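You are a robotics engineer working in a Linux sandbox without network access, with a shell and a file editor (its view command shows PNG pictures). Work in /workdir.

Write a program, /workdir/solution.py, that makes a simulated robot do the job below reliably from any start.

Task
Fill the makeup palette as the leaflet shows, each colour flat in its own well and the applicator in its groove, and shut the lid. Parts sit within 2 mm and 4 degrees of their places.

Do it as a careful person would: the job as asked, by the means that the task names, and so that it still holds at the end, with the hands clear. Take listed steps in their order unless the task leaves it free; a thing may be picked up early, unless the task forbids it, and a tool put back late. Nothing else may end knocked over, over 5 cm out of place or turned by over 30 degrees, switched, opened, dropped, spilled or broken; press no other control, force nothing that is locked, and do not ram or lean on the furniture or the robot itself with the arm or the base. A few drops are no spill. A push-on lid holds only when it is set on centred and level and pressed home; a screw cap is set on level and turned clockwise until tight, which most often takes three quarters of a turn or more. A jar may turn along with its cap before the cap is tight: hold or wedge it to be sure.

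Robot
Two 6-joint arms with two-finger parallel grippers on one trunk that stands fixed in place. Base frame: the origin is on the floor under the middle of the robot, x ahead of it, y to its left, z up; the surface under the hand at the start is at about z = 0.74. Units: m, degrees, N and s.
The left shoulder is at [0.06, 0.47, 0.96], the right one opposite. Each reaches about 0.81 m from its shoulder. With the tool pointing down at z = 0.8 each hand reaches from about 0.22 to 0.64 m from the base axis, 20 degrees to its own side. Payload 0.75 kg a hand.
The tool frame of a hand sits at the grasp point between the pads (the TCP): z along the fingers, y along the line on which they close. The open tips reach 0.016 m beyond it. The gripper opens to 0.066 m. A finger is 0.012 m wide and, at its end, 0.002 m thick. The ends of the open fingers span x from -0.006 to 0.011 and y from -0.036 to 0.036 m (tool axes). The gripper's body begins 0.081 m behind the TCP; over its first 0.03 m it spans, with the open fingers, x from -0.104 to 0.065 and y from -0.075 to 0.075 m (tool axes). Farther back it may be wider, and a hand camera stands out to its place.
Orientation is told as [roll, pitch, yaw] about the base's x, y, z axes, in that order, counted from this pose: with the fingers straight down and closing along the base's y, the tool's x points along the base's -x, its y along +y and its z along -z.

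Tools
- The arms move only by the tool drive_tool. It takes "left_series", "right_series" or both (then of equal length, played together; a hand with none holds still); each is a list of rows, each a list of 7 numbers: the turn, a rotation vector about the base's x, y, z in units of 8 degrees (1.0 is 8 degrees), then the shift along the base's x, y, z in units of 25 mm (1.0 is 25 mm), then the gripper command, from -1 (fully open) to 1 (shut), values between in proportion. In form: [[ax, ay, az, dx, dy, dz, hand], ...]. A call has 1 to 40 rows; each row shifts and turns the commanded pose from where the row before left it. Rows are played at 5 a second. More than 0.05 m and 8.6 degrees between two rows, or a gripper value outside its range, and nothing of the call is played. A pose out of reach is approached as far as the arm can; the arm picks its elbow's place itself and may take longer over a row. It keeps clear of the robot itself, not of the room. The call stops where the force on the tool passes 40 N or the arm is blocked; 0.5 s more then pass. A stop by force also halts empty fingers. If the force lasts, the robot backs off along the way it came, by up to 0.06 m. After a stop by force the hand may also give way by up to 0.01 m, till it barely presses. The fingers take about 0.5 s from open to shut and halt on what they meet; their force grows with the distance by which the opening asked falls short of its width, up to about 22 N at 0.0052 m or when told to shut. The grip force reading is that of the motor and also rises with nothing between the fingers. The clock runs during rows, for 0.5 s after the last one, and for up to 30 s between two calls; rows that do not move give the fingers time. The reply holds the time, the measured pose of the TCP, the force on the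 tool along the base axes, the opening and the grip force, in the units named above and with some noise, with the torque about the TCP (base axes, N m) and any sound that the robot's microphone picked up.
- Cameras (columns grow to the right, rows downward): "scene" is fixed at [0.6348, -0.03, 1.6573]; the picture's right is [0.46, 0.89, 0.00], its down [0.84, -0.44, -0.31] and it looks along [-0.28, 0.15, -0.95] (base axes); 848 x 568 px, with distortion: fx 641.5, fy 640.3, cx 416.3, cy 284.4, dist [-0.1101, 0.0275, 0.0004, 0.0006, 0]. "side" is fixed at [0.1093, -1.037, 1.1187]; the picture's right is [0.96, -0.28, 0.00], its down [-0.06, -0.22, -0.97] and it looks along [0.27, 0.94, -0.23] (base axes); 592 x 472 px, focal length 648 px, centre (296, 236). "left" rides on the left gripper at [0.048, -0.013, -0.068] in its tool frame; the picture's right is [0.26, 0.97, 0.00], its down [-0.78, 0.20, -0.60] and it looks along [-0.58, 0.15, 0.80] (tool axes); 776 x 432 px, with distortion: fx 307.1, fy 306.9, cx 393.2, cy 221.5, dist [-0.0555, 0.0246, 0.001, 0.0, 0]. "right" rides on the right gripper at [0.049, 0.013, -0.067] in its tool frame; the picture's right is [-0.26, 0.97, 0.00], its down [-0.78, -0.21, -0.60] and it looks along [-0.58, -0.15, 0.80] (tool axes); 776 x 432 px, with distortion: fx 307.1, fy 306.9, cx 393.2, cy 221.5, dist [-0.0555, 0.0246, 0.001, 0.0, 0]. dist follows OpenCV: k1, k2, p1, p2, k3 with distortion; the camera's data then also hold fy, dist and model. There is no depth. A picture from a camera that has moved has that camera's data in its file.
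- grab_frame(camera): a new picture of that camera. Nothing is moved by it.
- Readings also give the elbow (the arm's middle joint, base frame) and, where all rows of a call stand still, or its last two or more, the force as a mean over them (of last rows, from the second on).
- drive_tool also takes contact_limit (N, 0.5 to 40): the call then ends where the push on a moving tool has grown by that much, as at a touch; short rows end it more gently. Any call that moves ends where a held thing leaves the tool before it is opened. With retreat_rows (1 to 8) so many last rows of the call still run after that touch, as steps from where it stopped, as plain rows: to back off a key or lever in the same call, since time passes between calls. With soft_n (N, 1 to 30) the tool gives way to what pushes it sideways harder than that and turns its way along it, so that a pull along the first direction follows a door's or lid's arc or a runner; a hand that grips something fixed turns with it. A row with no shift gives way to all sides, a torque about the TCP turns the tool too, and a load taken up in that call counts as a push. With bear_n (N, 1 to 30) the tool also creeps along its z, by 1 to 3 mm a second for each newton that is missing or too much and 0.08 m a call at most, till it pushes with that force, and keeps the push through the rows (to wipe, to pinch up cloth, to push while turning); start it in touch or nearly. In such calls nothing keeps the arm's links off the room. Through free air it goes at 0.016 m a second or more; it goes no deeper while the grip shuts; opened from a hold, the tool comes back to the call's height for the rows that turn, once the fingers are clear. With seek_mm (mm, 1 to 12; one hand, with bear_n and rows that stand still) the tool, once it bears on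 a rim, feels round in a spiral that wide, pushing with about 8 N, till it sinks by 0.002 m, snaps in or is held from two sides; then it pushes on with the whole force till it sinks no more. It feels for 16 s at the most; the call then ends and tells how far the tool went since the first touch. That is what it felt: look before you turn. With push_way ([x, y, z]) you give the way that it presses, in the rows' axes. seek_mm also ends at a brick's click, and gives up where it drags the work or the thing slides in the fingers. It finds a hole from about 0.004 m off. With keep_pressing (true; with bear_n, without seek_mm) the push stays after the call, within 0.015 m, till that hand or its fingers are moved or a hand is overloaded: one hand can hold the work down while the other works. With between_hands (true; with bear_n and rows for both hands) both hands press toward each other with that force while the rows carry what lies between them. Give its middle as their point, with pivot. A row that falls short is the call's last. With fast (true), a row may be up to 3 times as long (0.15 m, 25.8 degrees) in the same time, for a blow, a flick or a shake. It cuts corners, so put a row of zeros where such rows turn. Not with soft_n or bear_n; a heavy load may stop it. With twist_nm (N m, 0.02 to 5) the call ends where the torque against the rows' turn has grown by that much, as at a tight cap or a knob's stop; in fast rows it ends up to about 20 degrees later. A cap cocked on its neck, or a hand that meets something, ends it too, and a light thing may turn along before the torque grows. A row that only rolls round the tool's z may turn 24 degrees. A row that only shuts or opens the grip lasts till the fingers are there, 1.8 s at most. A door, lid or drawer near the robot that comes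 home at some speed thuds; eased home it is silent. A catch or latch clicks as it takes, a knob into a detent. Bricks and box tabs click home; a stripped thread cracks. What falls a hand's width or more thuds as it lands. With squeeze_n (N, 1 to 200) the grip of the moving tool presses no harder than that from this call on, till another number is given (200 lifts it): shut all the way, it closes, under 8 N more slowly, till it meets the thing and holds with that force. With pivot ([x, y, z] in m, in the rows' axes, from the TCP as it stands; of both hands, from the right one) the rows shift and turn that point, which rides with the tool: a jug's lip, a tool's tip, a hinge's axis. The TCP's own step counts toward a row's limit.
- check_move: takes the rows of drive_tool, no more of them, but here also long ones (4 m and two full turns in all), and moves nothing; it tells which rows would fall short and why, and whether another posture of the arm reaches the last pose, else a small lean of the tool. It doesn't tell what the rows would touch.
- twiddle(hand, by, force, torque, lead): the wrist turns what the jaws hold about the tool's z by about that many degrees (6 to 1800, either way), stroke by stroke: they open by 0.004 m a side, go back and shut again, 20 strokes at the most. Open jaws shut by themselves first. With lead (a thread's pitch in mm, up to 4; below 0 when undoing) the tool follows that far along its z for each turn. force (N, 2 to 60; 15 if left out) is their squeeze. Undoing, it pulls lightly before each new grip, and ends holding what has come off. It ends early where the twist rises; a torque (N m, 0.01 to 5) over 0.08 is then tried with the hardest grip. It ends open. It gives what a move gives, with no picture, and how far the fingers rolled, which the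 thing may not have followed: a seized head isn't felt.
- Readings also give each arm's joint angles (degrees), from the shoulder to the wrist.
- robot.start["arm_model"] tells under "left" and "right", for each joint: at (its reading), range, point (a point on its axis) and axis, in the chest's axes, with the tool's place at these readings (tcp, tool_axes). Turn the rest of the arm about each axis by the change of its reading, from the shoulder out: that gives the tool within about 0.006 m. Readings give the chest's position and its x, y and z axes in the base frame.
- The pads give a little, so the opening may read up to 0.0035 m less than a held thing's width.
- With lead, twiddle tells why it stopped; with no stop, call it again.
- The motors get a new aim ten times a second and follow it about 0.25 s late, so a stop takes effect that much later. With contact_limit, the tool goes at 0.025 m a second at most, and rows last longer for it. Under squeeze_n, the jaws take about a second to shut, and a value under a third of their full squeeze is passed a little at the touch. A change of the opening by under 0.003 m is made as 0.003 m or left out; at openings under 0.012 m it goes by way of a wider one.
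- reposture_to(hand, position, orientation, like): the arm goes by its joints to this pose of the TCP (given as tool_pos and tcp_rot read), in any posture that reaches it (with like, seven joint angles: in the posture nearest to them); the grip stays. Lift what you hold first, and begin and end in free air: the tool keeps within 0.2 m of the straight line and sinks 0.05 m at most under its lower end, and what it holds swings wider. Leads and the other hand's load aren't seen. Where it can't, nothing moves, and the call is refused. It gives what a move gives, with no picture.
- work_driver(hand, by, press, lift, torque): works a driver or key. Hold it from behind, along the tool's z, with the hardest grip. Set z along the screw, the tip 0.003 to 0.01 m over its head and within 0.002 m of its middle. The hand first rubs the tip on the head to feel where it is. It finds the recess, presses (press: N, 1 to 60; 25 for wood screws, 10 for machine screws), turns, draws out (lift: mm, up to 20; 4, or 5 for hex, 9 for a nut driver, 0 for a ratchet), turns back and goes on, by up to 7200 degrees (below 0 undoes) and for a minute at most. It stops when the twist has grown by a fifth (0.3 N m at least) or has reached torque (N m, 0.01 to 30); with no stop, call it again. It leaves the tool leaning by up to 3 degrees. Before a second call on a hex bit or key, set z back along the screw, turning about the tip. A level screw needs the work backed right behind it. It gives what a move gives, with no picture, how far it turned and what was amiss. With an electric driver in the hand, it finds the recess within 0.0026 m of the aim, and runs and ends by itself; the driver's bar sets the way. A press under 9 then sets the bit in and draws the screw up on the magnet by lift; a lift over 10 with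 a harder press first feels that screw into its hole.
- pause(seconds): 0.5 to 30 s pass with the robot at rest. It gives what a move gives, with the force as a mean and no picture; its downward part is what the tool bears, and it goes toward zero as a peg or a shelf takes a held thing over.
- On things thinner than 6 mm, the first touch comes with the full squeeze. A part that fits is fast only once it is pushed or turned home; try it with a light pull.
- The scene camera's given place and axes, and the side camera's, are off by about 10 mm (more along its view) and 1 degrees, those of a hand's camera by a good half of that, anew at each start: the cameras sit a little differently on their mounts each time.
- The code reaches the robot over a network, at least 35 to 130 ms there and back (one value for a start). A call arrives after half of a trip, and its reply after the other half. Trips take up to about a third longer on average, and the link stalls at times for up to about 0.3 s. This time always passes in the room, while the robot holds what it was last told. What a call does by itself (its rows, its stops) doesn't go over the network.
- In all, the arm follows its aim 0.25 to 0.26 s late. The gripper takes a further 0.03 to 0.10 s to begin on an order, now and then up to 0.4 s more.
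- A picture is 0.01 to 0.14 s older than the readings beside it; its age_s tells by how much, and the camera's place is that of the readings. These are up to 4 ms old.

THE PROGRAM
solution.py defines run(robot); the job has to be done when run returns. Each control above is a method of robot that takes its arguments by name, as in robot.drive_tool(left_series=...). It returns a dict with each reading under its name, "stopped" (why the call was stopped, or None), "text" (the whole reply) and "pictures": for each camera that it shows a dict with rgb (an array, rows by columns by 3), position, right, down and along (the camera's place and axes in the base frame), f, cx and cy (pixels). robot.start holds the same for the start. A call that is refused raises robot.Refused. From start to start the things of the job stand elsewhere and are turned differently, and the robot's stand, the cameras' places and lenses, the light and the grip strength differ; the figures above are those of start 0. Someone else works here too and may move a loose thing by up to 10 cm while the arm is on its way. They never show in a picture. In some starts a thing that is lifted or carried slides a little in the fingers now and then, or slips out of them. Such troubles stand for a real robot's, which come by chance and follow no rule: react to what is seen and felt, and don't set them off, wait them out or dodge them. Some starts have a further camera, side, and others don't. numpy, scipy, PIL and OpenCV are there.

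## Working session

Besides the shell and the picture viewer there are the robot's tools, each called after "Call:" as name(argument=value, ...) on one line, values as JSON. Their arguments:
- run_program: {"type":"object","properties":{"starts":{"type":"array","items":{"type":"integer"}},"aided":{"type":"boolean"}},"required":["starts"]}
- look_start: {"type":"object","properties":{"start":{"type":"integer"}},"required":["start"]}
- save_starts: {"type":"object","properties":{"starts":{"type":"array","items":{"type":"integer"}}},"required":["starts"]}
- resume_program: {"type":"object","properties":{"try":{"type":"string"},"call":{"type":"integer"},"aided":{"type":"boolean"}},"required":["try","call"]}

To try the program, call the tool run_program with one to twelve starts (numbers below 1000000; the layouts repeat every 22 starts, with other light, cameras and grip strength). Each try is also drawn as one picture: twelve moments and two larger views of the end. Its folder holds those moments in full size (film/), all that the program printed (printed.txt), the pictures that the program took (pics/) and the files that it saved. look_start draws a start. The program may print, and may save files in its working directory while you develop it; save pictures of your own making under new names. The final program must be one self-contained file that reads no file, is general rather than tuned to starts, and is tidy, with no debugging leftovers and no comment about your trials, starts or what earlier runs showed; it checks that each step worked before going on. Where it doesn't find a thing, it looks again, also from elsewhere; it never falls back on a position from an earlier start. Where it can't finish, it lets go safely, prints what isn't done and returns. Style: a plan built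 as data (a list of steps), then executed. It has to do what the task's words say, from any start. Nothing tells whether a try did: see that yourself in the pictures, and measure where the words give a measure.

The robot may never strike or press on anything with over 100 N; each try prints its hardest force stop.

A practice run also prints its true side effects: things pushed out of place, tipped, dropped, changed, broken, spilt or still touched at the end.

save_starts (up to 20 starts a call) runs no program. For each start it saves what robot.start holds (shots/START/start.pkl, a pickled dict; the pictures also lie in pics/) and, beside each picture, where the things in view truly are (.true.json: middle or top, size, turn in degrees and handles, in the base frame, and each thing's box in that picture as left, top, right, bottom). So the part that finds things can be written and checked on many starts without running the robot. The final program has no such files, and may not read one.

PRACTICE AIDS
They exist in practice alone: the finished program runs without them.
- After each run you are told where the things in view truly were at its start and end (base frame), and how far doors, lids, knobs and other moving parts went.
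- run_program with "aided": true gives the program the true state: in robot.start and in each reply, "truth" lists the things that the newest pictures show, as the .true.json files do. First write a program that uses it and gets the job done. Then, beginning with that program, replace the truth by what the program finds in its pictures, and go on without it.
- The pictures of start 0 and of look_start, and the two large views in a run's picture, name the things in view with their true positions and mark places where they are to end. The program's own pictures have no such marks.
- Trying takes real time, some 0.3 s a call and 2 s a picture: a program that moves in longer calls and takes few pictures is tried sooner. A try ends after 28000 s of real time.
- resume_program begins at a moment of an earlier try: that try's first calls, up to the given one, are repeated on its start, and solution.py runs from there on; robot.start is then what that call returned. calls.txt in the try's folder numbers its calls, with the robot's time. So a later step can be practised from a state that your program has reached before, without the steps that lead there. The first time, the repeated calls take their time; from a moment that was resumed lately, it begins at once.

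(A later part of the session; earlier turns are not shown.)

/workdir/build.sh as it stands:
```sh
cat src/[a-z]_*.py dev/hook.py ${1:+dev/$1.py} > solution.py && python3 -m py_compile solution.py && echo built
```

```bash
cd /workdir; cat src/c_vision.py
```

```text
# ---------------------------------------------------------------- pictures

# The colour rises toward the left of the tangent; the echo leads to a second such step close by.
Edges = namedtuple("Edges", "points tangents colours echoes")
Fit = namedtuple("Fit", "pose support count information")

SHADE = np.array([-0.55, 0.045, -0.075])       # what a hand's shadow adds to a tint
DARKER, BLUER = -unit(np.ones(3)), unit(np.array([0.1, -0.3, 0.95]))
PALE_STEPS = {"white": (6, 2.5, 14), "highlighter": (0, 10, -3), BACK: (0, 2, 10)}      # these hold against wood, too


def edges(points, tangents, colour, echo=0.0):
    return Edges(points, *(np.broadcast_to(field, points.shape) for field in (tangents, colour, echo)))


def joined(pieces):
    return Edges(*map(np.vstack, zip(*pieces)))


def sample(image, pixels):
    flat = pixels.reshape(-1, pixels.shape[-2], 2).astype(np.float32)
    pieces = [cv2.remap(image, flat[i:i + 30000], None, cv2.INTER_LINEAR) for i in range(0, len(flat), 30000)]
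    return np.concatenate(pieces).reshape(pixels.shape[:-1] + image.shape[2:])


def tint(rgb):
    """Brightness, redness and blueness on a log scale."""
    logs = np.log(np.maximum(rgb, 0) + 8)
    return np.stack([logs.mean(-1), logs[..., 0] - logs[..., 1], logs[..., 2] - logs[..., 1]], -1)


def stated_pose(picture):
    u, _, v = np.linalg.svd(np.array([picture["right"], picture["down"], picture["along"]], float).T)
    return pose(1000 * np.asarray(picture["position"]), u @ v)


class View:
    """A picture with its camera's pose and a mask of the pixels that nothing known hides."""

    def __init__(self, picture, camera_pose, gain=np.ones(3)):
        self.pose, self.gain = camera_pose, gain
        self.rgb = cv2.GaussianBlur(np.asarray(picture["rgb"], np.float32), (0, 0), 0.7) * np.float32(gain)
        self.focal = np.array([picture["f"], picture.get("fy", picture["f"])], float)
        self.centre = np.array([picture["cx"], picture["cy"]], float)
        self.distortion = np.array(picture.get("dist", np.zeros(5)), float)
        self.free = np.pad(np.ones(np.subtract(self.rgb.shape[:2], 6), np.float32), 3)

    def project(self, frame, points):
        seen = carry(inv(self.pose) @ frame, points)
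        x, y = np.moveaxis(seen[..., :2] / np.maximum(seen[..., 2:], 1), -1, 0)
        k1, k2, p1, p2, k3 = self.distortion
        r = np.minimum(x * x + y * y, 2.5)
        scale = 1 + r * (k1 + r * (k2 + r * k3))
        shear = np.where(r < 2.5, 2 * (p1 * y + p2 * x), 0)
        return np.stack([x * (scale + shear) + p2 * r, y * (scale + shear) + p1 * r], -1) * self.focal + self.centre

    def eye(self, frame):
        return carry(inv(frame), self.pose[:3, 3])

    def hiding(self, frame, hulls, margin=4):
        """The same view with the outlines of these convex bodies masked."""
        view = copy.copy(self)
        view.free = self.free.copy()
        for hull in hulls:
            corners = cv2.convexHull(np.clip(self.project(frame, hull), -9000, 9000).round().astype(np.int32))
            cv2.fillConvexPoly(view.free, corners, 0)
            cv2.polylines(view.free, [corners], True, 0, 2 * margin)
        return view

    def colour_at(self, frame, points):
        pixels = self.project(frame, points)[None]
        shown = sample(self.free, pixels)[0] > 0.99
        return np.median(sample(self.rgb, pixels)[0][shown], 0) if shown.sum() >= 4 else None

    def from_above(self, centre, half, cell):
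        """The picture laid onto the level plane through centre: colours, mask and each cell's place."""
        steps = np.arange(-half, half + cell / 2, cell)
        places = (grid(steps, steps, [0]) + centre).reshape(len(steps), len(steps), 3)
        pixels = self.project(np.eye(4), places)
        return sample(self.rgb, pixels), sample(self.free, pixels), places

    def across(self, frame, model):
        """Where the edges fall in the picture, and their normals there."""
        pixels = self.project(frame, model.points)
        along = unit(self.project(frame, model.points + 0.1 * model.tangents) - pixels)
        return pixels, np.c_[along[:, 1], -along[:, 0]]

    def find_edges(self, frame, model, reach):
        """Looks across each edge for its step of colour: pixels, normals, strengths, and which are in sight."""
        pixels, normals = self.across(frame, model)
        offsets = np.arange(-reach - 1, reach + 1.1, 0.5)
        lines = pixels[:, None] + offsets[:, None] * normals[:, None]
        echoes = lines + (self.project(frame, model.points + model.echoes) - pixels)[:, None]
        colours, free = (sample(self.rgb, lines) + sample(self.rgb, echoes)) / 2, sample(self.free, lines)
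        levels = (colours * model.colours[:, None]).sum(2)
        steps = (levels[:, 2:] - levels[:, :-2]) / (norm(colours, axis=2).max(1)[:, None] + 20)
        steps, offsets = steps * (free[:, 1:-1] > 0.99), offsets[1:-1]
        is_peak = steps[:, 1:-1] >= np.maximum(steps[:, :-2], steps[:, 2:])
        best = (is_peak * (steps * np.exp(-0.5 * (offsets / reach) ** 2))[:, 1:-1]).argmax(1) + 1
        before, peak, after = (steps[np.arange(len(best)), best + i] for i in (-1, 0, 1))
        in_sight = free[:, abs(np.arange(free.shape[1]) - free.shape[1] // 2) <= 4].min(1) > 0.99
        clear = in_sight & (peak >= np.maximum(before, after)) & (peak > 0.012)
        offset = offsets[best] + clear * 0.25 * (after - before) / np.maximum(2 * peak - before - after, 1e-9)
        return pixels + offset[:, None] * normals, normals, clear * np.clip(peak / 0.04, 0, 1), in_sight


def fit_edges(views, start, spread, reaches=(6, 3, 3), pivot=(0, 0, 0), tolerance=1.2):
    """Moves a frame, by about spread at most, till its edges match the pictures.

    views maps each View to a function that gives the edges to be seen from an eye point."""
    step, stiffness = np.zeros(6), np.diag(1 / np.square(spread))
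    for reach in reaches:
        frame = start @ nudge(step, pivot)
        models = [model(view.eye(frame)) for view, model in views.items()]
        found = [view.find_edges(frame, seen, reach) for view, seen in zip(views, models)]
        hits, normals, strength, in_sight = map(np.concatenate, zip(*found))

        def misses(trial):
            moved = start @ nudge(trial, pivot)
            pixels = np.vstack([view.project(moved, seen.points) for view, seen in zip(views, models)])
            return np.where(in_sight, ((pixels - hits) * normals).sum(1), 0)

        slopes = jacobian(misses, step)
        for _ in range(5):
            miss = misses(step)
            weighted = slopes.T * (2 * strength / (1 + (5 * miss / reach) ** 2))
            step = step - np.linalg.solve(weighted @ slopes + stiffness, weighted @ miss + stiffness @ step)
    matched = (strength > 0) & (abs(misses(step)) < tolerance)
    return Fit(start @ nudge(step, pivot), matched.sum() / max(in_sight.sum(), 1), int(matched.sum()), weighted @ slopes)


def likely_poses(view, frames, model, shifts, blur, count):
    """Tries every frame at every shift and returns the few, well apart, at which the edges agree best."""
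    logs = cv2.GaussianBlur(np.log(view.rgb + 10), (0, 0), blur)
    slopes = [cv2.Sobel(logs, -1, *axis) * view.free[..., None] * (blur / 8) for axis in ((1, 0), (0, 1))]
    scores = []
    for frame in frames:
        seen = model(view.eye(frame))
        seen = Edges(*(field[::1 + len(field) // 200] for field in seen))
        normals, pixels = view.across(frame, seen)[1], view.project(frame, seen.points + shifts[:, None])
        rise = sum((sample(slope, pixels) * seen.colours).sum(2) * normals[:, i] for i, slope in enumerate(slopes))
        scores.append(np.tanh(rise / 0.08).sum(1))
    scores, chosen = np.array(scores), []
    for _ in range(count):
        i, j = np.unravel_index(scores.argmax(), scores.shape)
        chosen.append(frames[i] @ pose(shifts[j]))
        alike = [abs(wrap(yaw_of(frame) - yaw_of(frames[i]))) < 10 for frame in frames]
        scores[np.ix_(alike, norm(shifts - shifts[j], axis=1) < 7)] = -np.inf
    return chosen


# ---------------------------------------------------------------- what the fingers, parts and palette look like

def finger_edges(width, _eye):
    """The outline of both fingertips as the hand's camera sees it, in the tool frame."""
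    lines = [((13.6, 12.8, -10.5), (8.3, 1.7, 15.5), 12), ((9.1, 0, 15.5), (-1.5, 0, 15.5), 8),
             ((-1.5, 0, 15.5), (-14.3, 3.45, -20.5), 16)]
    pieces = []
    for side in (1, -1):
        for start, end, count in lines:
            points = np.linspace(start, end, count + 4)[2:-2] + (0, width / 2, 0)
            pieces.append(edges(points * (1, side, 1), unit(np.subtract(end, start)) * (side, 1, side), DARKER))
    return joined(pieces)


def finger_hulls(width):
    blade = [(9.1, 0, 15.5), (8.3, 2, 15.5), (-1.5, 0, 15.5), (-1.5, 2, 15.5),
             (21, 5, -40), (20, 25.5, -40), (-21, 5.3, -40), (-21, 25.5, -40)]
    knuckle = [rot_y(angle)[:, 0] * 24.5 + (-2, y, -46) for angle in range(0, 360, 20) for y in (8, 33)]
    plate = grid((-10, 10), (8, 38), (-50, -75))
    return [(np.array(hull) + (0, width / 2, 0)) * (1, side, 1) for hull in (blade, knuckle, plate) for side in (1, -1)]


def left_of(normals):
    return np.cross(UP, normals)


def part_edges(part, eye, sunk=False):
    if part.half == STICK:
        return applicator_edges(eye, sunk)
    level = part.colour.mean()
    rim = np.interp(level, (170, 240, 255), (RIM_WIDTH, 0.55, 0.05))      # light colours merge with the bright rim
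    rim *= part.name != BACK
    step = PALE_STEPS.get(part.name, part.colour - level + 0.05 * (level - 150))
    points, normals = part.outline(-rim, 2.0)
    return edges(points - POWDER_DEPTH * UP, left_of(normals), unit(np.array(step)))


def silhouette(middle, half, radius, eye, count):
    """Points and tangents round a box with rounded edges as it is seen from eye."""
    toward = unit(eye - middle)
    aside = unit(np.cross(toward, (1, 0, 0)))
    angles = np.radians(np.arange(7.5, 375, 15))[:, None]
    normals = np.cos(angles) * aside + np.sin(angles) * np.cross(toward, aside)
    corners = middle + np.sign(normals) * np.subtract(half, radius) + radius * normals
    way = np.r_[0, np.cumsum(norm(np.diff(corners, axis=0), axis=1))]
    marks = np.linspace(0, way[-1], count, endpoint=False)
    points, ahead = (np.stack([np.interp(marks + on, way, axis) for axis in corners.T], 1) for on in (0, 0.05))
    return points, unit(ahead - points)


def applicator_edges(eye, sunk):
    """The two white tips and the black handle, without joints and shaded undersides. Sunk, the handle has no outline."""
    tip, handle, pieces = ((8, 4, 4), 3.8, -DARKER), ((34, 3.4, 3.4), 1.5, DARKER), []
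    for middle, (half, radius, colour) in ((-42, tip), (42, tip), (0, handle))[:2 if sunk else 3]:
        points, tangents = silhouette((middle, 0, -4), half, radius, eye, 30)
        lit = np.cross(tangents, unit(eye - points))[:, 2] > -0.3
        used = lit & (abs(abs(points[:, 0]) - 34) > 3)
        pieces.append(edges(points[used], tangents[used], colour))
    return joined(pieces)


def palette_edges(parts, eye):
    """The palette's rim, its empty wells and the parts that lie in the others."""
    points, normals = outline(PALETTE_HALF, spacing=4, corner=8)
    plain = (normals[:, 1] < 0.5) | (abs(abs(points[:, 0]) - HINGE_X) > 16)
    plain &= (unit(points - eye) * normals).sum(1) > -0.05      # a side that faces the eye shows no clear edge
    pieces = [edges(points[plain] - 0.3 * UP, left_of(normals[plain]), BLUER)]
    for part in parts:
        if part.seated is not None:
            seen = part_edges(part, carry(inv(part.seated), eye), sunk=True)
            pieces.append(edges(carry(part.seated, seen.points), seen.tangents @ part.seated[:3, :3].T, seen.colours))
            continue
        points, normals = part.outline(WELL_PLAY + CHAMFER)
        points = carry(part.well, points)
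        facing = (unit(points - eye) * normals).sum(1)
        far, near = facing > 0.15, facing < -0.3        # on the far side the wall shows below the chamfer
        pieces.append(edges(points[far], left_of(normals[far]), DARKER, -CHAMFER * (normals[far] + UP)))
        pieces.append(edges(points[near] - 0.3 * normals[near], left_of(normals[near]), DARKER))
    return joined(pieces)


# ---------------------------------------------------------------- finding things

def colour_distance(rgb, colour, may_be_shaded=False):
    wanted = tint(colour)
    change, slack = tint(rgb) - wanted, 0.09 + 0.2 * norm(wanted[..., 1:], axis=-1, keepdims=True)
    if may_be_shaded:
        change = change - SHADE * np.clip(change[..., :1] / SHADE[0], 0, 1)
    return norm(change / np.where([True, False, False], 0.4, slack), axis=-1)


def peaks(scores, places, count, apart):
    """The indices of the highest scores, of which no two lie closer than apart."""
    scores, chosen = scores.copy(), []
    for _ in range(count):
        index = np.unravel_index(scores.argmax(), scores.shape)
        chosen.append((index, scores[index]))
        scores[..., norm(places - places[index[-2:]], axis=2) < apart] = -np.inf
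    return chosen


def part_guesses(view, part, centre, radius, count=5, cell=1.5):
    """Level poses within radius of centre at which a patch has the part's colour and shape."""
    rgb, free, places = view.from_above(centre, radius + part.half[0] + 6, cell)
    ground = np.float32(cv2.medianBlur(np.uint8(np.clip(rgb, 0, 255)), 37))
    stands_out = np.clip(colour_distance(rgb, ground) / 0.6 - 0.3, 0, 1) * free

    def likeness(colour):
        return np.float32(np.exp(-0.25 * colour_distance(rgb, colour) ** 2) * stands_out)

    def patch(yaw, half, at=0.0):
        steps = cell * np.arange(-(part.half[0] + 6) // cell, (part.half[0] + 6) // cell + 1.5)
        x, y, _ = abs(grid(steps, steps, [0]) @ rot_z(yaw) - (at, 0, 0)).T
        beyond = np.hypot(x, y) - half[0] if half == ROUND else np.maximum(x - half[0], y - half[1])
        inside, around = beyond < -1, (beyond > 1) & (beyond < 5)
        return np.float32(inside / inside.sum() - around / around.sum()).reshape(len(steps), -1)

    body = np.maximum(likeness(part.colour), likeness(np.minimum(1.25 * part.colour, 255)))      # as it is, or washed out
    yaws = range(0, 180, {ROUND: 180, STICK: 4}.get(part.half, 10))
    if part.half == STICK:
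        tips = likeness(np.array([225.0, 222, 215]))
        scores = [np.minimum(*(cv2.filter2D(tips, -1, patch(yaw, (7.5, 4), end)) for end in (-42.5, 42.5)))
                  + cv2.filter2D(body, -1, patch(yaw, (35, 4))) for yaw in yaws]
    else:
        scores = [cv2.filter2D(body, -1, patch(yaw, part.half)) for yaw in yaws]
    scores = np.where(norm(places - centre, axis=2) <= radius, np.array(scores), 0)
    return [pose(places[index[1:]], rot_z(yaws[index[0]]))
            for index, score in peaks(scores, places, count, 12) if score > 0.12]


def has_colour(view, part, frame, *unlike):
    """Whether the face at this pose is more like the part than like any other of its shape, or like these colours."""
    seen = view.colour_at(frame, grid(*(np.linspace(-0.6 * half, 0.6 * half, 7) for half in part.half), [0]))
    if seen is None:
        return False
    rivals = [colour for name, half, _, colour in LEAFLET if half == part.half and name != part.name]
    own, *others = colour_distance(seen, np.array([part.colour, *rivals, *unlike]), may_be_shaded=True)
    return own < min([2.3, *others])


def near_guesses(view, part, expected):
    """The expected pose, and poses around it at which the edges or the colour suggest the part."""
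    shifts = grid(*[np.arange(-12, 13, 1.5)] * 2, [0])
    return [expected, *likely_poses(view, [expected], partial(part_edges, part), shifts, 1.5, 2),
            *part_guesses(view, part, expected[:3, 3], 18, 1, 1.0)]


def part_finds(view, part, guesses):
    """The poses, fitted from these guesses, at which the view shows the part; the clearest first."""
    fit = partial(fit_edges, {view: partial(part_edges, part)})
    sharp = 0.7 if part.name == "black" else 1.0       # the shadow of a pan looks much like the black one
    fits = []
    for guess in guesses:
        if norm((view.pose - guess)[:3, 3]) > 400:
            fits.append(fit(guess, (5, 5, 0.1, 0.1, 0.1, 8), (3, 2)))
            continue
        for reaches in ((10, 6, 3, 3), (3, 2, 2)):
            flat, leaning = (fit(guess, (15, 15, 12, lean, lean, 8), reaches, tolerance=sharp) for lean in (0.3, 10))
            fits.append(leaning if flat.support < 0.85 and leaning.support > flat.support + 0.12 else flat)
            ray, rise = (view.pose - fits[-1].pose)[:3, 3], (fits[-1].pose - guess)[2, 3]
            if rise < 4:
                break
            guess = pose(-rise * ray / ray[2]) @ fits[-1].pose      # a dark gap round it may have made it look nearer
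    fits = [fit for fit in fits if TABLE + 2 < fit.pose[2, 3] < RAIL_LEVEL + PART_HEIGHT + 2 and shows(view, part, fit)]
    return [fit.pose for fit in sorted(fits, key=lambda fit: -fit.count)]


def shows(view, part, fit):
    whole = len(part_edges(part, view.eye(fit.pose)).points)
    return fit.support > 0.75 and fit.count > 0.4 * whole and has_colour(view, part, fit.pose)


def palette_guesses(view, parts, centre, radius):
    """Poses of the palette, turned any way, on the most rose-coloured areas within radius of centre."""
    rgb, free, places = view.from_above(centre, radius, 4.0)
    _, red, blue = np.moveaxis(tint(rgb), -1, 0)
    usable = (free > 0.99) & (rgb.max(2) > 0.6 * np.median(rgb.max(2)[free > 0.99]))
    rose = np.float32(np.clip(red + blue - np.median((red + blue)[usable]), 0, 0.12) * usable)
    shifts = grid(np.arange(-24, 25, 4), np.arange(-24, 25, 4), [0])
    cell = norm(view.pose[:3, 3] - centre) / view.focal[0]
    for index, _ in peaks(cv2.GaussianBlur(rose, (0, 0), 11), places, 3, 90):
        frames = [pose(places[index], rot_z(yaw)) for yaw in range(0, 360, 5)]
        yield likely_poses(view, frames, partial(palette_edges, parts), shifts, 2.2 / cell, 4)


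class Table:
    """The table from above: how far each place is from the nearest board or edge, and where the leaflet stands."""

    CELL, HALF = 4.0, 400.0

    def __init__(self, view, palette, last_row):
        self.last_row = last_row        # the leaflet stands behind the last row of parts
        rgb, free, places = view.from_above(np.array([*WORK_MIDDLE, TABLE]), self.HALF, self.CELL)
        bright, red, blue = np.moveaxis(tint(cv2.GaussianBlur(rgb, (0, 0), 0.7)), -1, 0)
        shown, behind = free > 0.99, places[..., 0] > last_row + 35
        yellow = red - blue > np.percentile((red - blue)[shown & behind], 85) - 0.23
        lit = np.median(bright[shown & yellow & ~behind])
        own = off_palette(palette, places) < 14
        bare = own | shown & (yellow & (bright > lit - 0.9) | ~behind & (bright > lit + 0.1))
        self.gaps = self.CELL * cv2.distanceTransform(cv2.medianBlur(np.uint8(bare), 3), cv2.DIST_L2, 5)
        paper = np.uint8(shown & behind & ~yellow & ~own)
        for operation, size in ((cv2.MORPH_OPEN, 3), (cv2.MORPH_CLOSE, 9), (cv2.MORPH_OPEN, 15)):
            paper = cv2.morphologyEx(paper, operation, np.ones((size, size)))
        foot = np.where(paper, places[..., 0], 2000).min(0)
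        self.marks, self.foot = places[0, :, 1], cv2.erode(foot[None], np.ones((1, 13)))[0]

    def gap(self, points):
        cells = (np.asarray(points)[:, :2] - WORK_MIDDLE + self.HALF) / self.CELL
        return sample(self.gaps, cells[None, :, ::-1]).min()

    def before_leaflet(self, points):
        """How far the points are in front of the leaflet, which leans back."""
        return (np.interp(points[:, 1], self.marks, self.foot) + 0.3 * (points[:, 2] - TABLE) - points[:, 0]).min()
```

```bash
cd /workdir; cat src/e_sight.py src/f_routes.py; cat dev/hook.py; cat dev/drop.py
```

```text
# ---------------------------------------------------------------- where things truly are

ARM_DOUBT = np.r_[1, 1, 1, 0.2, 0.2, 0.2, 1, 1, 1, 2, 2, 2, 0.4, 0.4, 0.4]
LOOK_DOUBT = np.array([0.25, 0.25, 0.25, 0.12, 0.12, 0.12])

Shot = namedtuple("Shot", "arm picture joints width")


class Calibration:
    """A Kalman filter over the errors of both arms and the poses of the palette and of one part."""

    def __init__(self, arms):
        self.arms, self.frames, self.doubts = arms, {}, {}
        self.slots = {"left": np.r_[0:15], "right": np.r_[15:30], "palette": np.r_[30:36], "part": np.r_[36:42]}
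        self.covariance = np.diag(np.r_[ARM_DOUBT, ARM_DOUBT, np.ones(12)] ** 2)

    def expect(self, name, frame, doubt):
        """Forgets what was known of this thing's pose."""
        slot = self.slots[name]
        self.covariance[slot] = self.covariance[:, slot] = 0
        self.covariance[slot, slot], self.frames[name], self.doubts[name] = np.square(doubt), frame, doubt

    def loosen(self, name, doubt):
        self.covariance[self.slots[name], self.slots[name]] += np.square(doubt)

    def learn(self, shot, name, fit, depth_doubt):
        """Takes in a pose that was fitted to a hand's picture. One that is far off means that the thing has moved."""
        arm, used = shot.arm, np.r_[self.slots[shot.arm.name], self.slots[name]]
        seen = inv(arm.camera_at(shot.joints)) @ fit.pose
        ray = np.r_[inv(seen)[:3, 3], 0, 0, 0] * depth_doubt
        noise = inv(0.3 * fit.information + 1e-4 * np.eye(6)) + np.diag(LOOK_DOUBT ** 2) + np.outer(ray, ray)

        def mismatch(step):
            camera = arm.camera_at(shot.joints, arm.errors + step[:15])
            return step_of(inv(self.frames[name] @ nudge(step[15:])) @ camera @ seen)

        def linearised():
            slopes = np.zeros((6, len(self.covariance)))
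            slopes[:, used] = jacobian(mismatch, np.zeros(21))
            return slopes, mismatch(np.zeros(21))

        slopes, miss = linearised()
        if miss @ np.linalg.solve(slopes @ self.covariance @ slopes.T + noise, miss) > 40:
            dbg('moved', name, miss)
            self.expect(name, self.frames[name] @ nudge(miss * (1, 1, 0, 0, 0, 1)), self.doubts[name])
            slopes, miss = linearised()
        gain = self.covariance @ slopes.T @ inv(slopes @ self.covariance @ slopes.T + noise)
        change, kept = -gain @ miss, np.eye(len(gain)) - gain @ slopes
        self.covariance = kept @ self.covariance @ kept.T + gain @ noise @ gain.T
        for each in self.arms:
            each.errors = each.errors + change[self.slots[each.name]]
        for each, frame in self.frames.items():
            self.frames[each] = frame @ nudge(change[self.slots[each]])
        return arm.camera_at(shot.joints) @ seen


def fit_mount(shots):
    """The camera's pose on the gripper, from pictures of the fingers at several openings; None if they don't show."""
    arm, shifts = shots[0].arm, grid(*[np.arange(-14, 15, 2)] * 2, np.arange(-12, 13, 4))
    views = {View(shot.picture, arm.stated_mount): partial(finger_edges, shot.width) for shot in shots}
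    guesses = [guess for view, model in views.items() for guess in likely_poses(view, [np.eye(4)], model, shifts, 3, 2)]
    fits = [fit_edges(views, guess, (4, 4, 4, 0.6, 0.6, 0.6), (10, 8, 5, 3, 3), TIP) for guess in guesses]
    best = max(fits, key=lambda fit: fit.count)
    dbg('mount', [round(f.support, 2) for f in fits], step_of(best.pose))
    return inv(best.pose) @ arm.stated_mount if best.support > 0.6 else None


class Sight:
    """Takes the pictures and keeps what they have shown."""

    def __init__(self, robot, arms, parts):
        self.robot, self.parts, self.calibration = robot, parts, Calibration(arms)
        self.scene_pose = stated_pose(robot.start["pictures"]["scene"])
        self.colours, self.gains = defaultdict(list), defaultdict(partial(np.ones, 3))
        self.table, self.palette, self.palette_is_sure = None, None, False

    def shoot(self, arm):
        picture = self.robot.grab_frame(camera=arm.name)["pictures"][arm.name]
        return Shot(arm, picture, arm.joints_in(picture), arm.width)

    def view(self, shot, hidden=()):
        """The view of a hand's camera without the fingers and without these further bodies in the tool frame."""
        view = View(shot.picture, shot.arm.camera_at(shot.joints), self.gains[shot.arm.name])
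        return view.hiding(shot.arm.tool_at(shot.joints), [*finger_hulls(shot.width), *hidden])

    def balance(self, camera, view, palette):
        """The palette's known colour tells each camera's brightness and colour cast."""
        seen = view.colour_at(palette, grid(np.arange(-86, 30, 36), (-46, -10, 26, 62), [0]))
        if seen is not None:
            red, green, blue = seen / view.gain
            self.colours[camera].append((red if red < 245 else max(red, 1.24 * green), green, blue))      # if washed out
            self.gains[camera] = PALETTE_COLOUR / np.median(self.colours[camera], 0)

    # ---- the palette

    def best_palette(self, view, guesses, spread, reaches, needed):
        views = {view: partial(palette_edges, self.parts)}
        fits = [fit_edges(views, guess, spread, reaches, tolerance=0.4 + 0.4 * reaches[-1]) for guess in guesses]
        best = max(fits, key=lambda fit: fit.count * fit.support ** 2)
        dbg('palette fit', round(best.support, 2), best.count, level=2)
        return best if best.support > needed and best.count > (40 if best.support > 0.9 else 70) else None

    def search_palette(self, view, spread=(10, 10, 15, 1, 1, 5)):
        """Looks for the palette anywhere and turned any way."""
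        searches = palette_guesses(view, self.parts, np.array([*WORK_MIDDLE, TABLE + PALETTE_HEIGHT]), 350)
        fits = (self.best_palette(view, guesses, spread, (6, 4, 3, 2), 0.7) for guesses in searches)
        return next(filter(None, fits), None)

    def expect_palette(self, frame):
        self.palette, self.palette_is_sure = levelled(frame, TABLE + PALETTE_HEIGHT), False
        self.calibration.expect("palette", self.palette, (20, 20, 0.3, 0.1, 0.1, 3))

    def scene_view(self, register):
        """A view from the scene camera, and whether it shows the palette.

        With register the palette's known pose sets the camera's pose right, unless it has plainly moved."""
        picture = self.robot.grab_frame(camera="scene")["pictures"]["scene"]
        view, first = View(picture, self.scene_pose), self.palette is None
        fit = self.search_palette(view) if first or register else self.search_palette(view, (10, 10, 1, 0.2, 0.2, 5))
        if fit:
            self.balance("scene", view, fit.pose)
            change = None if first else step_of(inv(self.palette) @ fit.pose)
            dbg('scene palette', round(fit.support, 2), change)
            moved = first or norm(change[:2]) > (40 if register else 7) or abs(change[5]) > 4
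            if moved:
                self.expect_palette(fit.pose)
            if first or (register and not moved):
                self.scene_pose = self.palette @ inv(fit.pose) @ self.scene_pose
        return View(picture, self.scene_pose, self.gains["scene"]), fit is not None

    def see_palette(self, shot, hidden=(), from_afar=False):
        """Fits the palette at or near its place. A close view may mistake one well for the next, so it looks no farther."""
        view, expected = self.view(shot, hidden), self.palette
        fit = self.best_palette(view, [expected], (4, 4, 4, 1.5, 1.5, 1.5), (8, 5, 3, 3), 0.85)
        for reach, swing, needed in ((45, 9, 0.85), (120, 24, 0.75)) if from_afar else ((12, 6, 0.62),):
            if not fit:
                frames = [expected @ pose(rotation=rot_z(yaw)) for yaw in range(-swing, swing + 1, 3)]
                shifts = grid(*[np.arange(-reach, reach + 1, 3)] * 2, [0])
                guesses = likely_poses(view, frames, partial(palette_edges, self.parts), shifts, 3.5, 5)
                spread = (10, 10, 10, 3, 3, 3) if from_afar else (4, 4, 4, 1.5, 1.5, 1.5)
                fit = self.best_palette(view, [expected, *guesses], spread, (10, 6, 6, 3, 3), needed)
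        if not fit:
            self.palette_is_sure = False
            raise Mishap("the palette is not where it was")
        self.palette_is_sure |= from_afar
        self.balance(shot.arm.name, view, fit.pose)
        self.calibration.loosen("palette", (0.2, 0.2, 0, 0, 0, 0.1))
        self.palette = self.calibration.learn(shot, "palette", fit, 0.002)
        dbg('palette', round(fit.support, 2), fit.count, step_of(inv(expected) @ self.palette), level=1 + (fit.support > 0.85 and apart(expected, self.palette) < 2))

    # ---- the parts

    def search_part(self, view, part, centre, radius):
        """The part's pose, or None: not at a place that has proved empty, in another's well or on the leaflet."""
        barred = part.not_at + [self.palette @ other.seat for other in self.parts if other.seated is not None]
        for found in part_finds(view, part, part_guesses(view, part, centre, radius)):
            on_leaflet = self.table is not None and self.table.before_leaflet(found[None, :3, 3]) < 0
            if not on_leaflet and all(apart(found, place) > 6 for place in barred):
                return found
        return None

    def see_part(self, shot, part, first):
        """Finds a part that lies at or near where it is expected, and refines its pose look by look."""
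        view, expected = self.view(shot), part.pose
        near = part_finds(view, part, near_guesses(view, part, expected))
        found = near[0] if near else self.search_part(view, part, expected[:3, 3], 120)
        if found is None:
            part.pose, part.not_at = None, [expected]
            raise Mishap(f"the {part.name} is not where it was")
        level = usual_level(self.palette, found)
        if level is None and (first or lean_of(inv(expected) @ found) > 6):
            self.calibration.expect("part", found, (20, 20, 10, 15, 15, 20))
        elif first:
            self.calibration.expect("part", levelled(found, level), (20, 20, 0.4, 0.3, 0.3, 20))
        start = part.twin(found, yaw_of(self.calibration.frames["part"]))
        fit = fit_edges({view: partial(part_edges, part)}, start, (5, 5, 5, 1, 1, 3), (3, 3))
        seen = self.calibration.learn(shot, "part", fit, 0.015)
        part.pose = self.calibration.frames["part"]
        dbg('part', part.name, round(fit.support, 2), 'found', step_of(inv(expected) @ found)[:3], 'lean', round(lean_of(found), 1), 'residual', step_of(inv(part.pose) @ seen), 'z', round(part.pose[2, 3], 1), level=1 + (fit.support > 0.8 and norm((found - expected)[:3, 3]) < 6))

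    def see_held(self, shot, part, expected):
        """The held part's pose in the tool frame. It may have slid and swung, but the pads keep it in their middle."""
        tool, view = shot.arm.tool_at(shot.joints), self.view(shot)
        across, views = abs(expected[1, :3]) > 0.7, {view: partial(part_edges, part)}
        start = tool @ expected
        starts = [pose((guess - start)[:3, 3]) @ start for guess in near_guesses(view, part, start)]
        fits = []
        for swing in (0.5, 6):
            spread = np.r_[np.where(across, 0.5, (4, 4, 2)), np.where(across, swing, (0.3, 0.3, 1.5))]
            tries = [fit_edges(views, start, spread, (10, 6, 3, 3)) for start in starts]
            fits.append(max(tries, key=lambda fit: fit.count))
        best = fits[int(fits[0].support < 0.7 and fits[1].support > fits[0].support + 0.2)]
        dbg('held', [(round(f.support, 2), f.count, step_of(inv(tool @ expected) @ f.pose)) for f in fits], level=1 + (best is fits[0] and best.support > 0.7))
        if best.support < 0.5:
            return expected
        ray = view.eye(best.pose)       # a bright rim makes a part look nearer, so a small rise is not believed
        unreal = np.clip((inv(start) @ best.pose)[2, 3], -0.8, 3)
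        return inv(tool) @ best.pose @ pose(-unreal * ray / ray[2])

    def palette_view(self, shot, doubtful):
        """The shot as a view in the palette's frame; the part that is in doubt has no say in where the palette is."""
        seat = inv(shot.arm.tool_at(shot.joints)) @ self.palette @ doubtful.seat
        self.see_palette(shot, [carry(seat, doubtful.hull(3))])
        view = self.view(shot)
        view.pose = inv(self.palette) @ view.pose
        return view


def lie_of(part, views):
    """The part's pose at its well, from several views in the palette's frame, or None; and whether it sits flat."""
    models = {view: partial(part_edges, part, sunk=True) for view in views}
    starts = [part.seat, *near_guesses(views[0], part, part.seat @ pose(3 * UP))]
    spread = (3, 3, 3, 0.1 if part.half == STICK else 6, 6, 3)
    fits = [fit_edges(models, part.seat, spread, (3, 3))]
    fits += [fit_edges(models, start, spread, (10, 6, 3, 3)) for start in starts]
    best = max(fits, key=lambda fit: fit.count * (fit.pose[2, 3] > part.seat[2, 3] - 2))      # deeper lies only the empty well
    dbg('lie', part.name, round(best.support, 2), best.count, step_of(inv(part.seat) @ best.pose), 'highest', round(carry(inv(part.seat) @ best.pose, part.outline()[0])[:, 2].max(), 1))
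    if best.support < 0.55 or best.pose[2, 3] < part.seat[2, 3] - 2 or not any(has_colour(view, part, best.pose) for view in views):
        return None, False
    offset = inv(part.seat) @ part.twin(best.pose, 0)
    if norm(offset[:2, 3]) > 2 or abs(yaw_of(offset)) > 4 or carry(offset, part.outline()[0])[:, 2].max() > 2.3:
        return best.pose, False
    return fit_edges(models, part.seat, (0.6, 0.6, 0.001, 0.001, 0.001, 1), (4, 3)).pose, True


# ---------------------------------------------------------------- grasps and routes

GRIP_DEPTH, TIP_OVERHANG = 3.1, 1.1      # how far the grip lies under a top, and the fingers' corner under the grip
TRAVEL_LEVEL = RAIL_LEVEL + 22
DECK_FRONT, DECK_TOP, SHOULDER_RADIUS = 170.0, 835.0, 100.0
TILTS = (10, 18, 26, 34, 40)
HEADINGS = {ROUND: np.arange(0, 360, 10), OBLONG: np.arange(0, 360, 90), STICK: np.arange(0, 360, 180)}

# How far a route rises and draws back at its ends, whether toward the shoulder, and how far it bulges ahead.
DETOURS = sorted(grid((0, 40, 110, 180), (0, 50, 110, 180), (0, 1), (0, -50, 50, -100, 100, -160)),
                 key=lambda detour: abs(detour) @ (4, 1, 1, 0.7))

Stance = namedtuple("Stance", "arm camera_on_top tilt heading")
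Grasp = namedtuple("Grasp", "strain take give target")


def grip_point(stance):
    """The place near the fingertips' lowest corner that takes hold, in the tool frame."""
    return TIP + (-4.3 if stance.camera_on_top else 4.3, 0, 0)


def hand_pose(stance, place):
    """The tool pose whose fingers lean by the tilt toward the heading, close level and have their grip at place."""
    rotation = rot_z(stance.heading) @ rot_y(-stance.tilt) @ POINTING_DOWN @ rot_z(180 * stance.camera_on_top)
    return pose(place - rotation @ grip_point(stance), rotation)


def stances(arms, headings, tilts=TILTS):
    return [Stance(*choice) for choice in product(arms, (True, False), tilts, headings)]


def box_points(*ranges):
    points = grid(*(np.linspace(low, high, int((high - low) / 16) + 2) for low, high in ranges))
    return points[np.isclose(points[..., None], ranges).any((1, 2))]


HAND_POINTS = np.vstack([box_points((-28, 28), (-75, 75), (-100, -76)), box_points((-35, 35), (-35, 35), (-240, -100)),
                         box_points((-112, -55), (-23, 23), (-150, -103)), box_points((44, 66), (-26, 26), (-88, -66)),
                         box_points((-33, 33), (-55, 55), (-76, -45))])
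OPEN_FINGERS, SHUT_FINGERS = (np.vstack([grid((-1.5, 9), (-half, 0, half), [15.5]),
                                         grid((-11, 14), (-half - 11, 0, half + 11), [-12])]) for half in (25, 2))


class Room:
    """What the hands must keep clear of: the things on the table, the robot's trunk, the leaflet and the open lid."""

    def __init__(self, table=None, palette=None, fingers=OPEN_FINGERS):
        self.table, self.fingers = table, fingers
        self.from_lid = None if palette is None else inv(lid_frame(palette, LID_OPEN))

    def gaps(self, tool):
        """The room from the hand to the table's things, the trunk, the leaflet and the lid, and from the fingers to the lid."""
        hand, gaps = carry(tool, HAND_POINTS), np.full(5, np.inf)
        points = np.vstack([hand, carry(tool, self.fingers)])
        x, y, z = hand.T
        gaps[0] = z.min() - RAIL_LEVEL + 10
        gaps[1] = min(np.maximum(x - DECK_FRONT, z - DECK_TOP).min(),
                      np.hypot(x - SHOULDER[0], abs(y) - SHOULDER[1]).min() - SHOULDER_RADIUS)
        if self.table is not None:
            gaps[2] = self.table.before_leaflet(points)
        if self.from_lid is not None:
            beyond = abs(carry(self.from_lid, points) + (0, LID_LENGTH / 2, 0)) - (PALETTE_HALF[0], LID_LENGTH / 2, 4)
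            gaps[3:] = [part.min() for part in np.split(norm(np.maximum(beyond, 0), axis=1), [len(hand)])]
        return gaps

    def tightness(self, stance, place):
        """How near the hand comes to its joints' limits and to things; infinite where it can't stand so."""
        tool = hand_pose(stance, place)
        joints = stance.arm.joints_for(tool)
        margins = np.minimum(joints - JOINT_LOW, JOINT_HIGH - joints) - JOINT_SPARE
        gap = self.gaps(tool).min() if margins.min() > 0 else 0
        return np.inf if gap < 6 else np.square(np.maximum(13 - margins, 0) / 10).sum() + (max(28 - gap, 0) / 10) ** 2

    def strain(self, stance, place, heights=(0, 30)):
        """How awkward it is to work at these heights over the place. A camera that looks steeply down sees best."""
        slant = stance.tilt + (-28 if stance.camera_on_top else 28)
        return (slant / 22) ** 2 + np.mean([self.tightness(stance, place + height * UP) for height in heights])

    def is_easy(self, arms, part, frame, limit):
        options = stances(arms, yaw_of(frame) + HEADINGS[part.half])
        return any(self.strain(stance, frame[:3, 3]) < limit for stance in options)

    def route(self, arm, goal, load):
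        """Joint angles along a clear way to the goal, kept as low as the fingers and the load's points allow."""
        ends, hanging = (arm.joints, arm.joints_for(goal)), np.vstack([self.fingers, *load])
        needed = np.minimum((18, 10, 18, 18, 18), np.minimum(self.gaps(arm.tool), self.gaps(goal)) - 3)

        def lowest(joints):
            return carry(arm.tool_at(joints), hanging)[:, 2].min()

        best, least = None, 0.6
        for rise, retreat, homeward, bulge in DETOURS:
            backs = [(arm.shoulder - tool[:3, 3] if homeward else -tool[:3, 2]) * (1, 1, 0) for tool in (arm.tool, goal)]
            vias = [arm.raised(end, TRAVEL_LEVEL + rise, retreat * unit(back)) for end, back in zip(ends, backs)]
            floor = min(map(lowest, vias))
            across = [arm.raised(joints, 0, max(floor - lowest(joints), 0) * UP) for joints in arm.line(*vias, bulge=bulge)]
            path = arm.line(ends[0], vias[0]) + across + arm.line(vias[1], ends[1])
            if arm.can_follow(path):
                lack = np.max([(needed - self.gaps(arm.tool_at(joints))) / np.maximum(needed, 1) for joints in path])
                best, least = (path, lack) if lack < least else (best, least)
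            if least <= 0:
                break
        if best is None:
            raise Mishap(f"the {arm.name} arm has no clear way")
        dbg('route', round(least, 2), rise, retreat, homeward, bulge, level=1 + (least <= 0))
        return best

    def best_grasp(self, arms, part, source, target):
        """The least awkward stances for taking the part at the source pose and setting it down at the target pose."""
        headings, best = HEADINGS[part.half], Grasp(np.inf, None, None, target)
        for arm, camera_on_top, tilt in product(arms, (True, False), TILTS):
            options, costs, joints = [], [], []
            for frame in (source, target):
                options.append([Stance(arm, camera_on_top, tilt, yaw_of(frame) + heading) for heading in headings])
                costs.append(np.array([self.strain(stance, frame[:3, 3]) for stance in options[-1]]))
                joints.append(np.array([arm.joints_for(hand_pose(stance, frame[:3, 3])) for stance in options[-1]]))
            costs[0] += [(part.slope_across(source, stance.heading) / 3) ** 2 for stance in options[0]]
            for missed in part.missed:
                costs[0] += 5 * np.exp(-(wrap(yaw_of(source) + headings - missed, 180) / 40) ** 2)
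            for tried in part.tried:
                for cost, frame, stance in zip(costs, (source, target), (tried.take, tried.give)):
                    if stance[:2] == (arm, camera_on_top):
                        cost += 0.4 * (abs(wrap(yaw_of(frame) + headings - stance.heading)) < 35) + 0.15 * (tilt == stance.tilt)
            swing = abs(joints[0][:, None] - joints[1]).max(2) / 90
            total = (costs[0] + abs(joints[0] - arm.joints).max(1) / 400)[:, None] + 1.5 * costs[1] + swing ** 2
            if part.half != ROUND:
                total[(headings[:, None] - headings) % 180 != 0] = np.inf
            i, j = np.unravel_index(total.argmin(), total.shape)
            if total[i, j] < best.strain:
                best = Grasp(total[i, j], options[0][i], options[1][j], target)
        return best


import pickle as _pickle, time as _time, traceback as _tb
_LOG=[]
def dbg(*a,level=1):
    if a[0]=='truth':
        p=a[1]; n=p.name if p.half==STICK else p.name+(' eyeshadow pan' if p.half==ROUND else ' pan'); T=ROBOT.truth
        if n not in T or 'makeup palette' not in T: return
        w=T['makeup palette']; W=pose(np.array(w['centre'][:2]+[.754])*1000,rot_z(w['yaw']))@pose((0,-2,0))
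        a=('TRUTH',n,carry(inv(W@p.well),np.array(T[n]['centre'])*1000+[0,0,4]),'tilt',T[n].get('tilt'),'yaw',T[n].get('yaw',0)-w['yaw'],'palette',w['centre'],w['yaw'])
    line=f'[{len(ROBOT.log)-1}] '+' '.join(str(x) for x in a); _LOG.append(('  ' if level>1 else '')+line)
    if a[0]=='MISHAP' and 'Traceback' in a[1]: print(line); raise SystemExit
class _Logged:
    def __init__(s,r):
        s._r=r; s.start=r.start; s.Refused=r.Refused; s.log=[('start',{},r.start)]; s.truth={}
        s._note(r.start)
    def _note(s,rep):
        for t in rep.get('truth',[]) or []: s.truth[t['name']]=t
    def __getattr__(s,n):
        f=getattr(s._r,n)
        def g(**k):
            rep=f(**k); s._note(rep)
            d={a:b for a,b in rep.items() if a!='text' or rep.get('stopped') or 'heard' in b or 'sound' in b or 'short' in b or 'microphone' in b}
            if d.get('pictures'): d['pictures']={c:{a:b for a,b in p.items() if a!='rgb'} for c,p in d['pictures'].items()}
            s.log.append((n,k,d))
            if 'text' in d and n!='grab_frame': dbg('TEXT',[l for l in d['text'].split('\n') if not l.startswith(('left_','right_','chest','time_s','truth'))])
            return rep
        return g
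_STATES={}; _shoot=Sight.shoot
def _hook(self,arm):
    shot=_shoot(self,arm)
    _STATES[len(ROBOT.log)-1]=dict(width=shot.width,camera=arm.camera_at(shot.joints),tool=arm.tool_at(shot.joints),palette=None if self.palette is None else self.palette.copy(),seated=[p.seated for p in self.parts],poses=[p.pose for p in self.parts],gain=self.gains.get(arm.name),arm=arm.name)
    return shot
Sight.shoot=_hook
_run=run
def run(robot):
    global ROBOT
    ROBOT=r=_Logged(robot); np.set_printoptions(suppress=True,precision=2,linewidth=200,legacy='1.25')
    try: _run(r)
    except SystemExit: pass
    except Exception: dbg(_tb.format_exc())
    finally:
        r.log[0]=('start',{},{**robot.start,'pictures':{c:{a:b for a,b in p.items() if a!='rgb'} for c,p in robot.start['pictures'].items()}})
        _pickle.dump(r.log,open('log.pkl','wb')); _pickle.dump(_STATES,open('states.pkl','wb')); open('debug.txt','w').write('\n'.join(_LOG)); print('calls',len(r.log),'cpu',round(_time.process_time(),1))

# dev only: lets each part fall once, somewhere on its first carry, to exercise the recovery
_dropped=set(); _move=Bench.move
def _dropping_move(self,arm,goal):
    if not self.load or self.load.part.name in _dropped: return _move(self,arm,goal)
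    _dropped.add(self.load.part.name); self.parked.discard(arm)
    rng=np.random.default_rng(int(abs(self.sight.palette[0,3])*1000)+len(_dropped))
    path=self.room.route(arm,goal,[carry(self.load.held,self.load.part.hull())]); k=max(1,int(len(path)*rng.uniform(.15,.85)))
    arm.follow(path[:k]); dbg('DROP',self.load.part.name,arm.tip_at(arm.joints)); arm.open_to(arm.width+6); arm.open_to(0); arm.follow(path[k:])
Bench.move=_dropping_move
```

```bash
cd /workdir; cp -r src tmp/src_025; sh build.sh
```

```text
built
```

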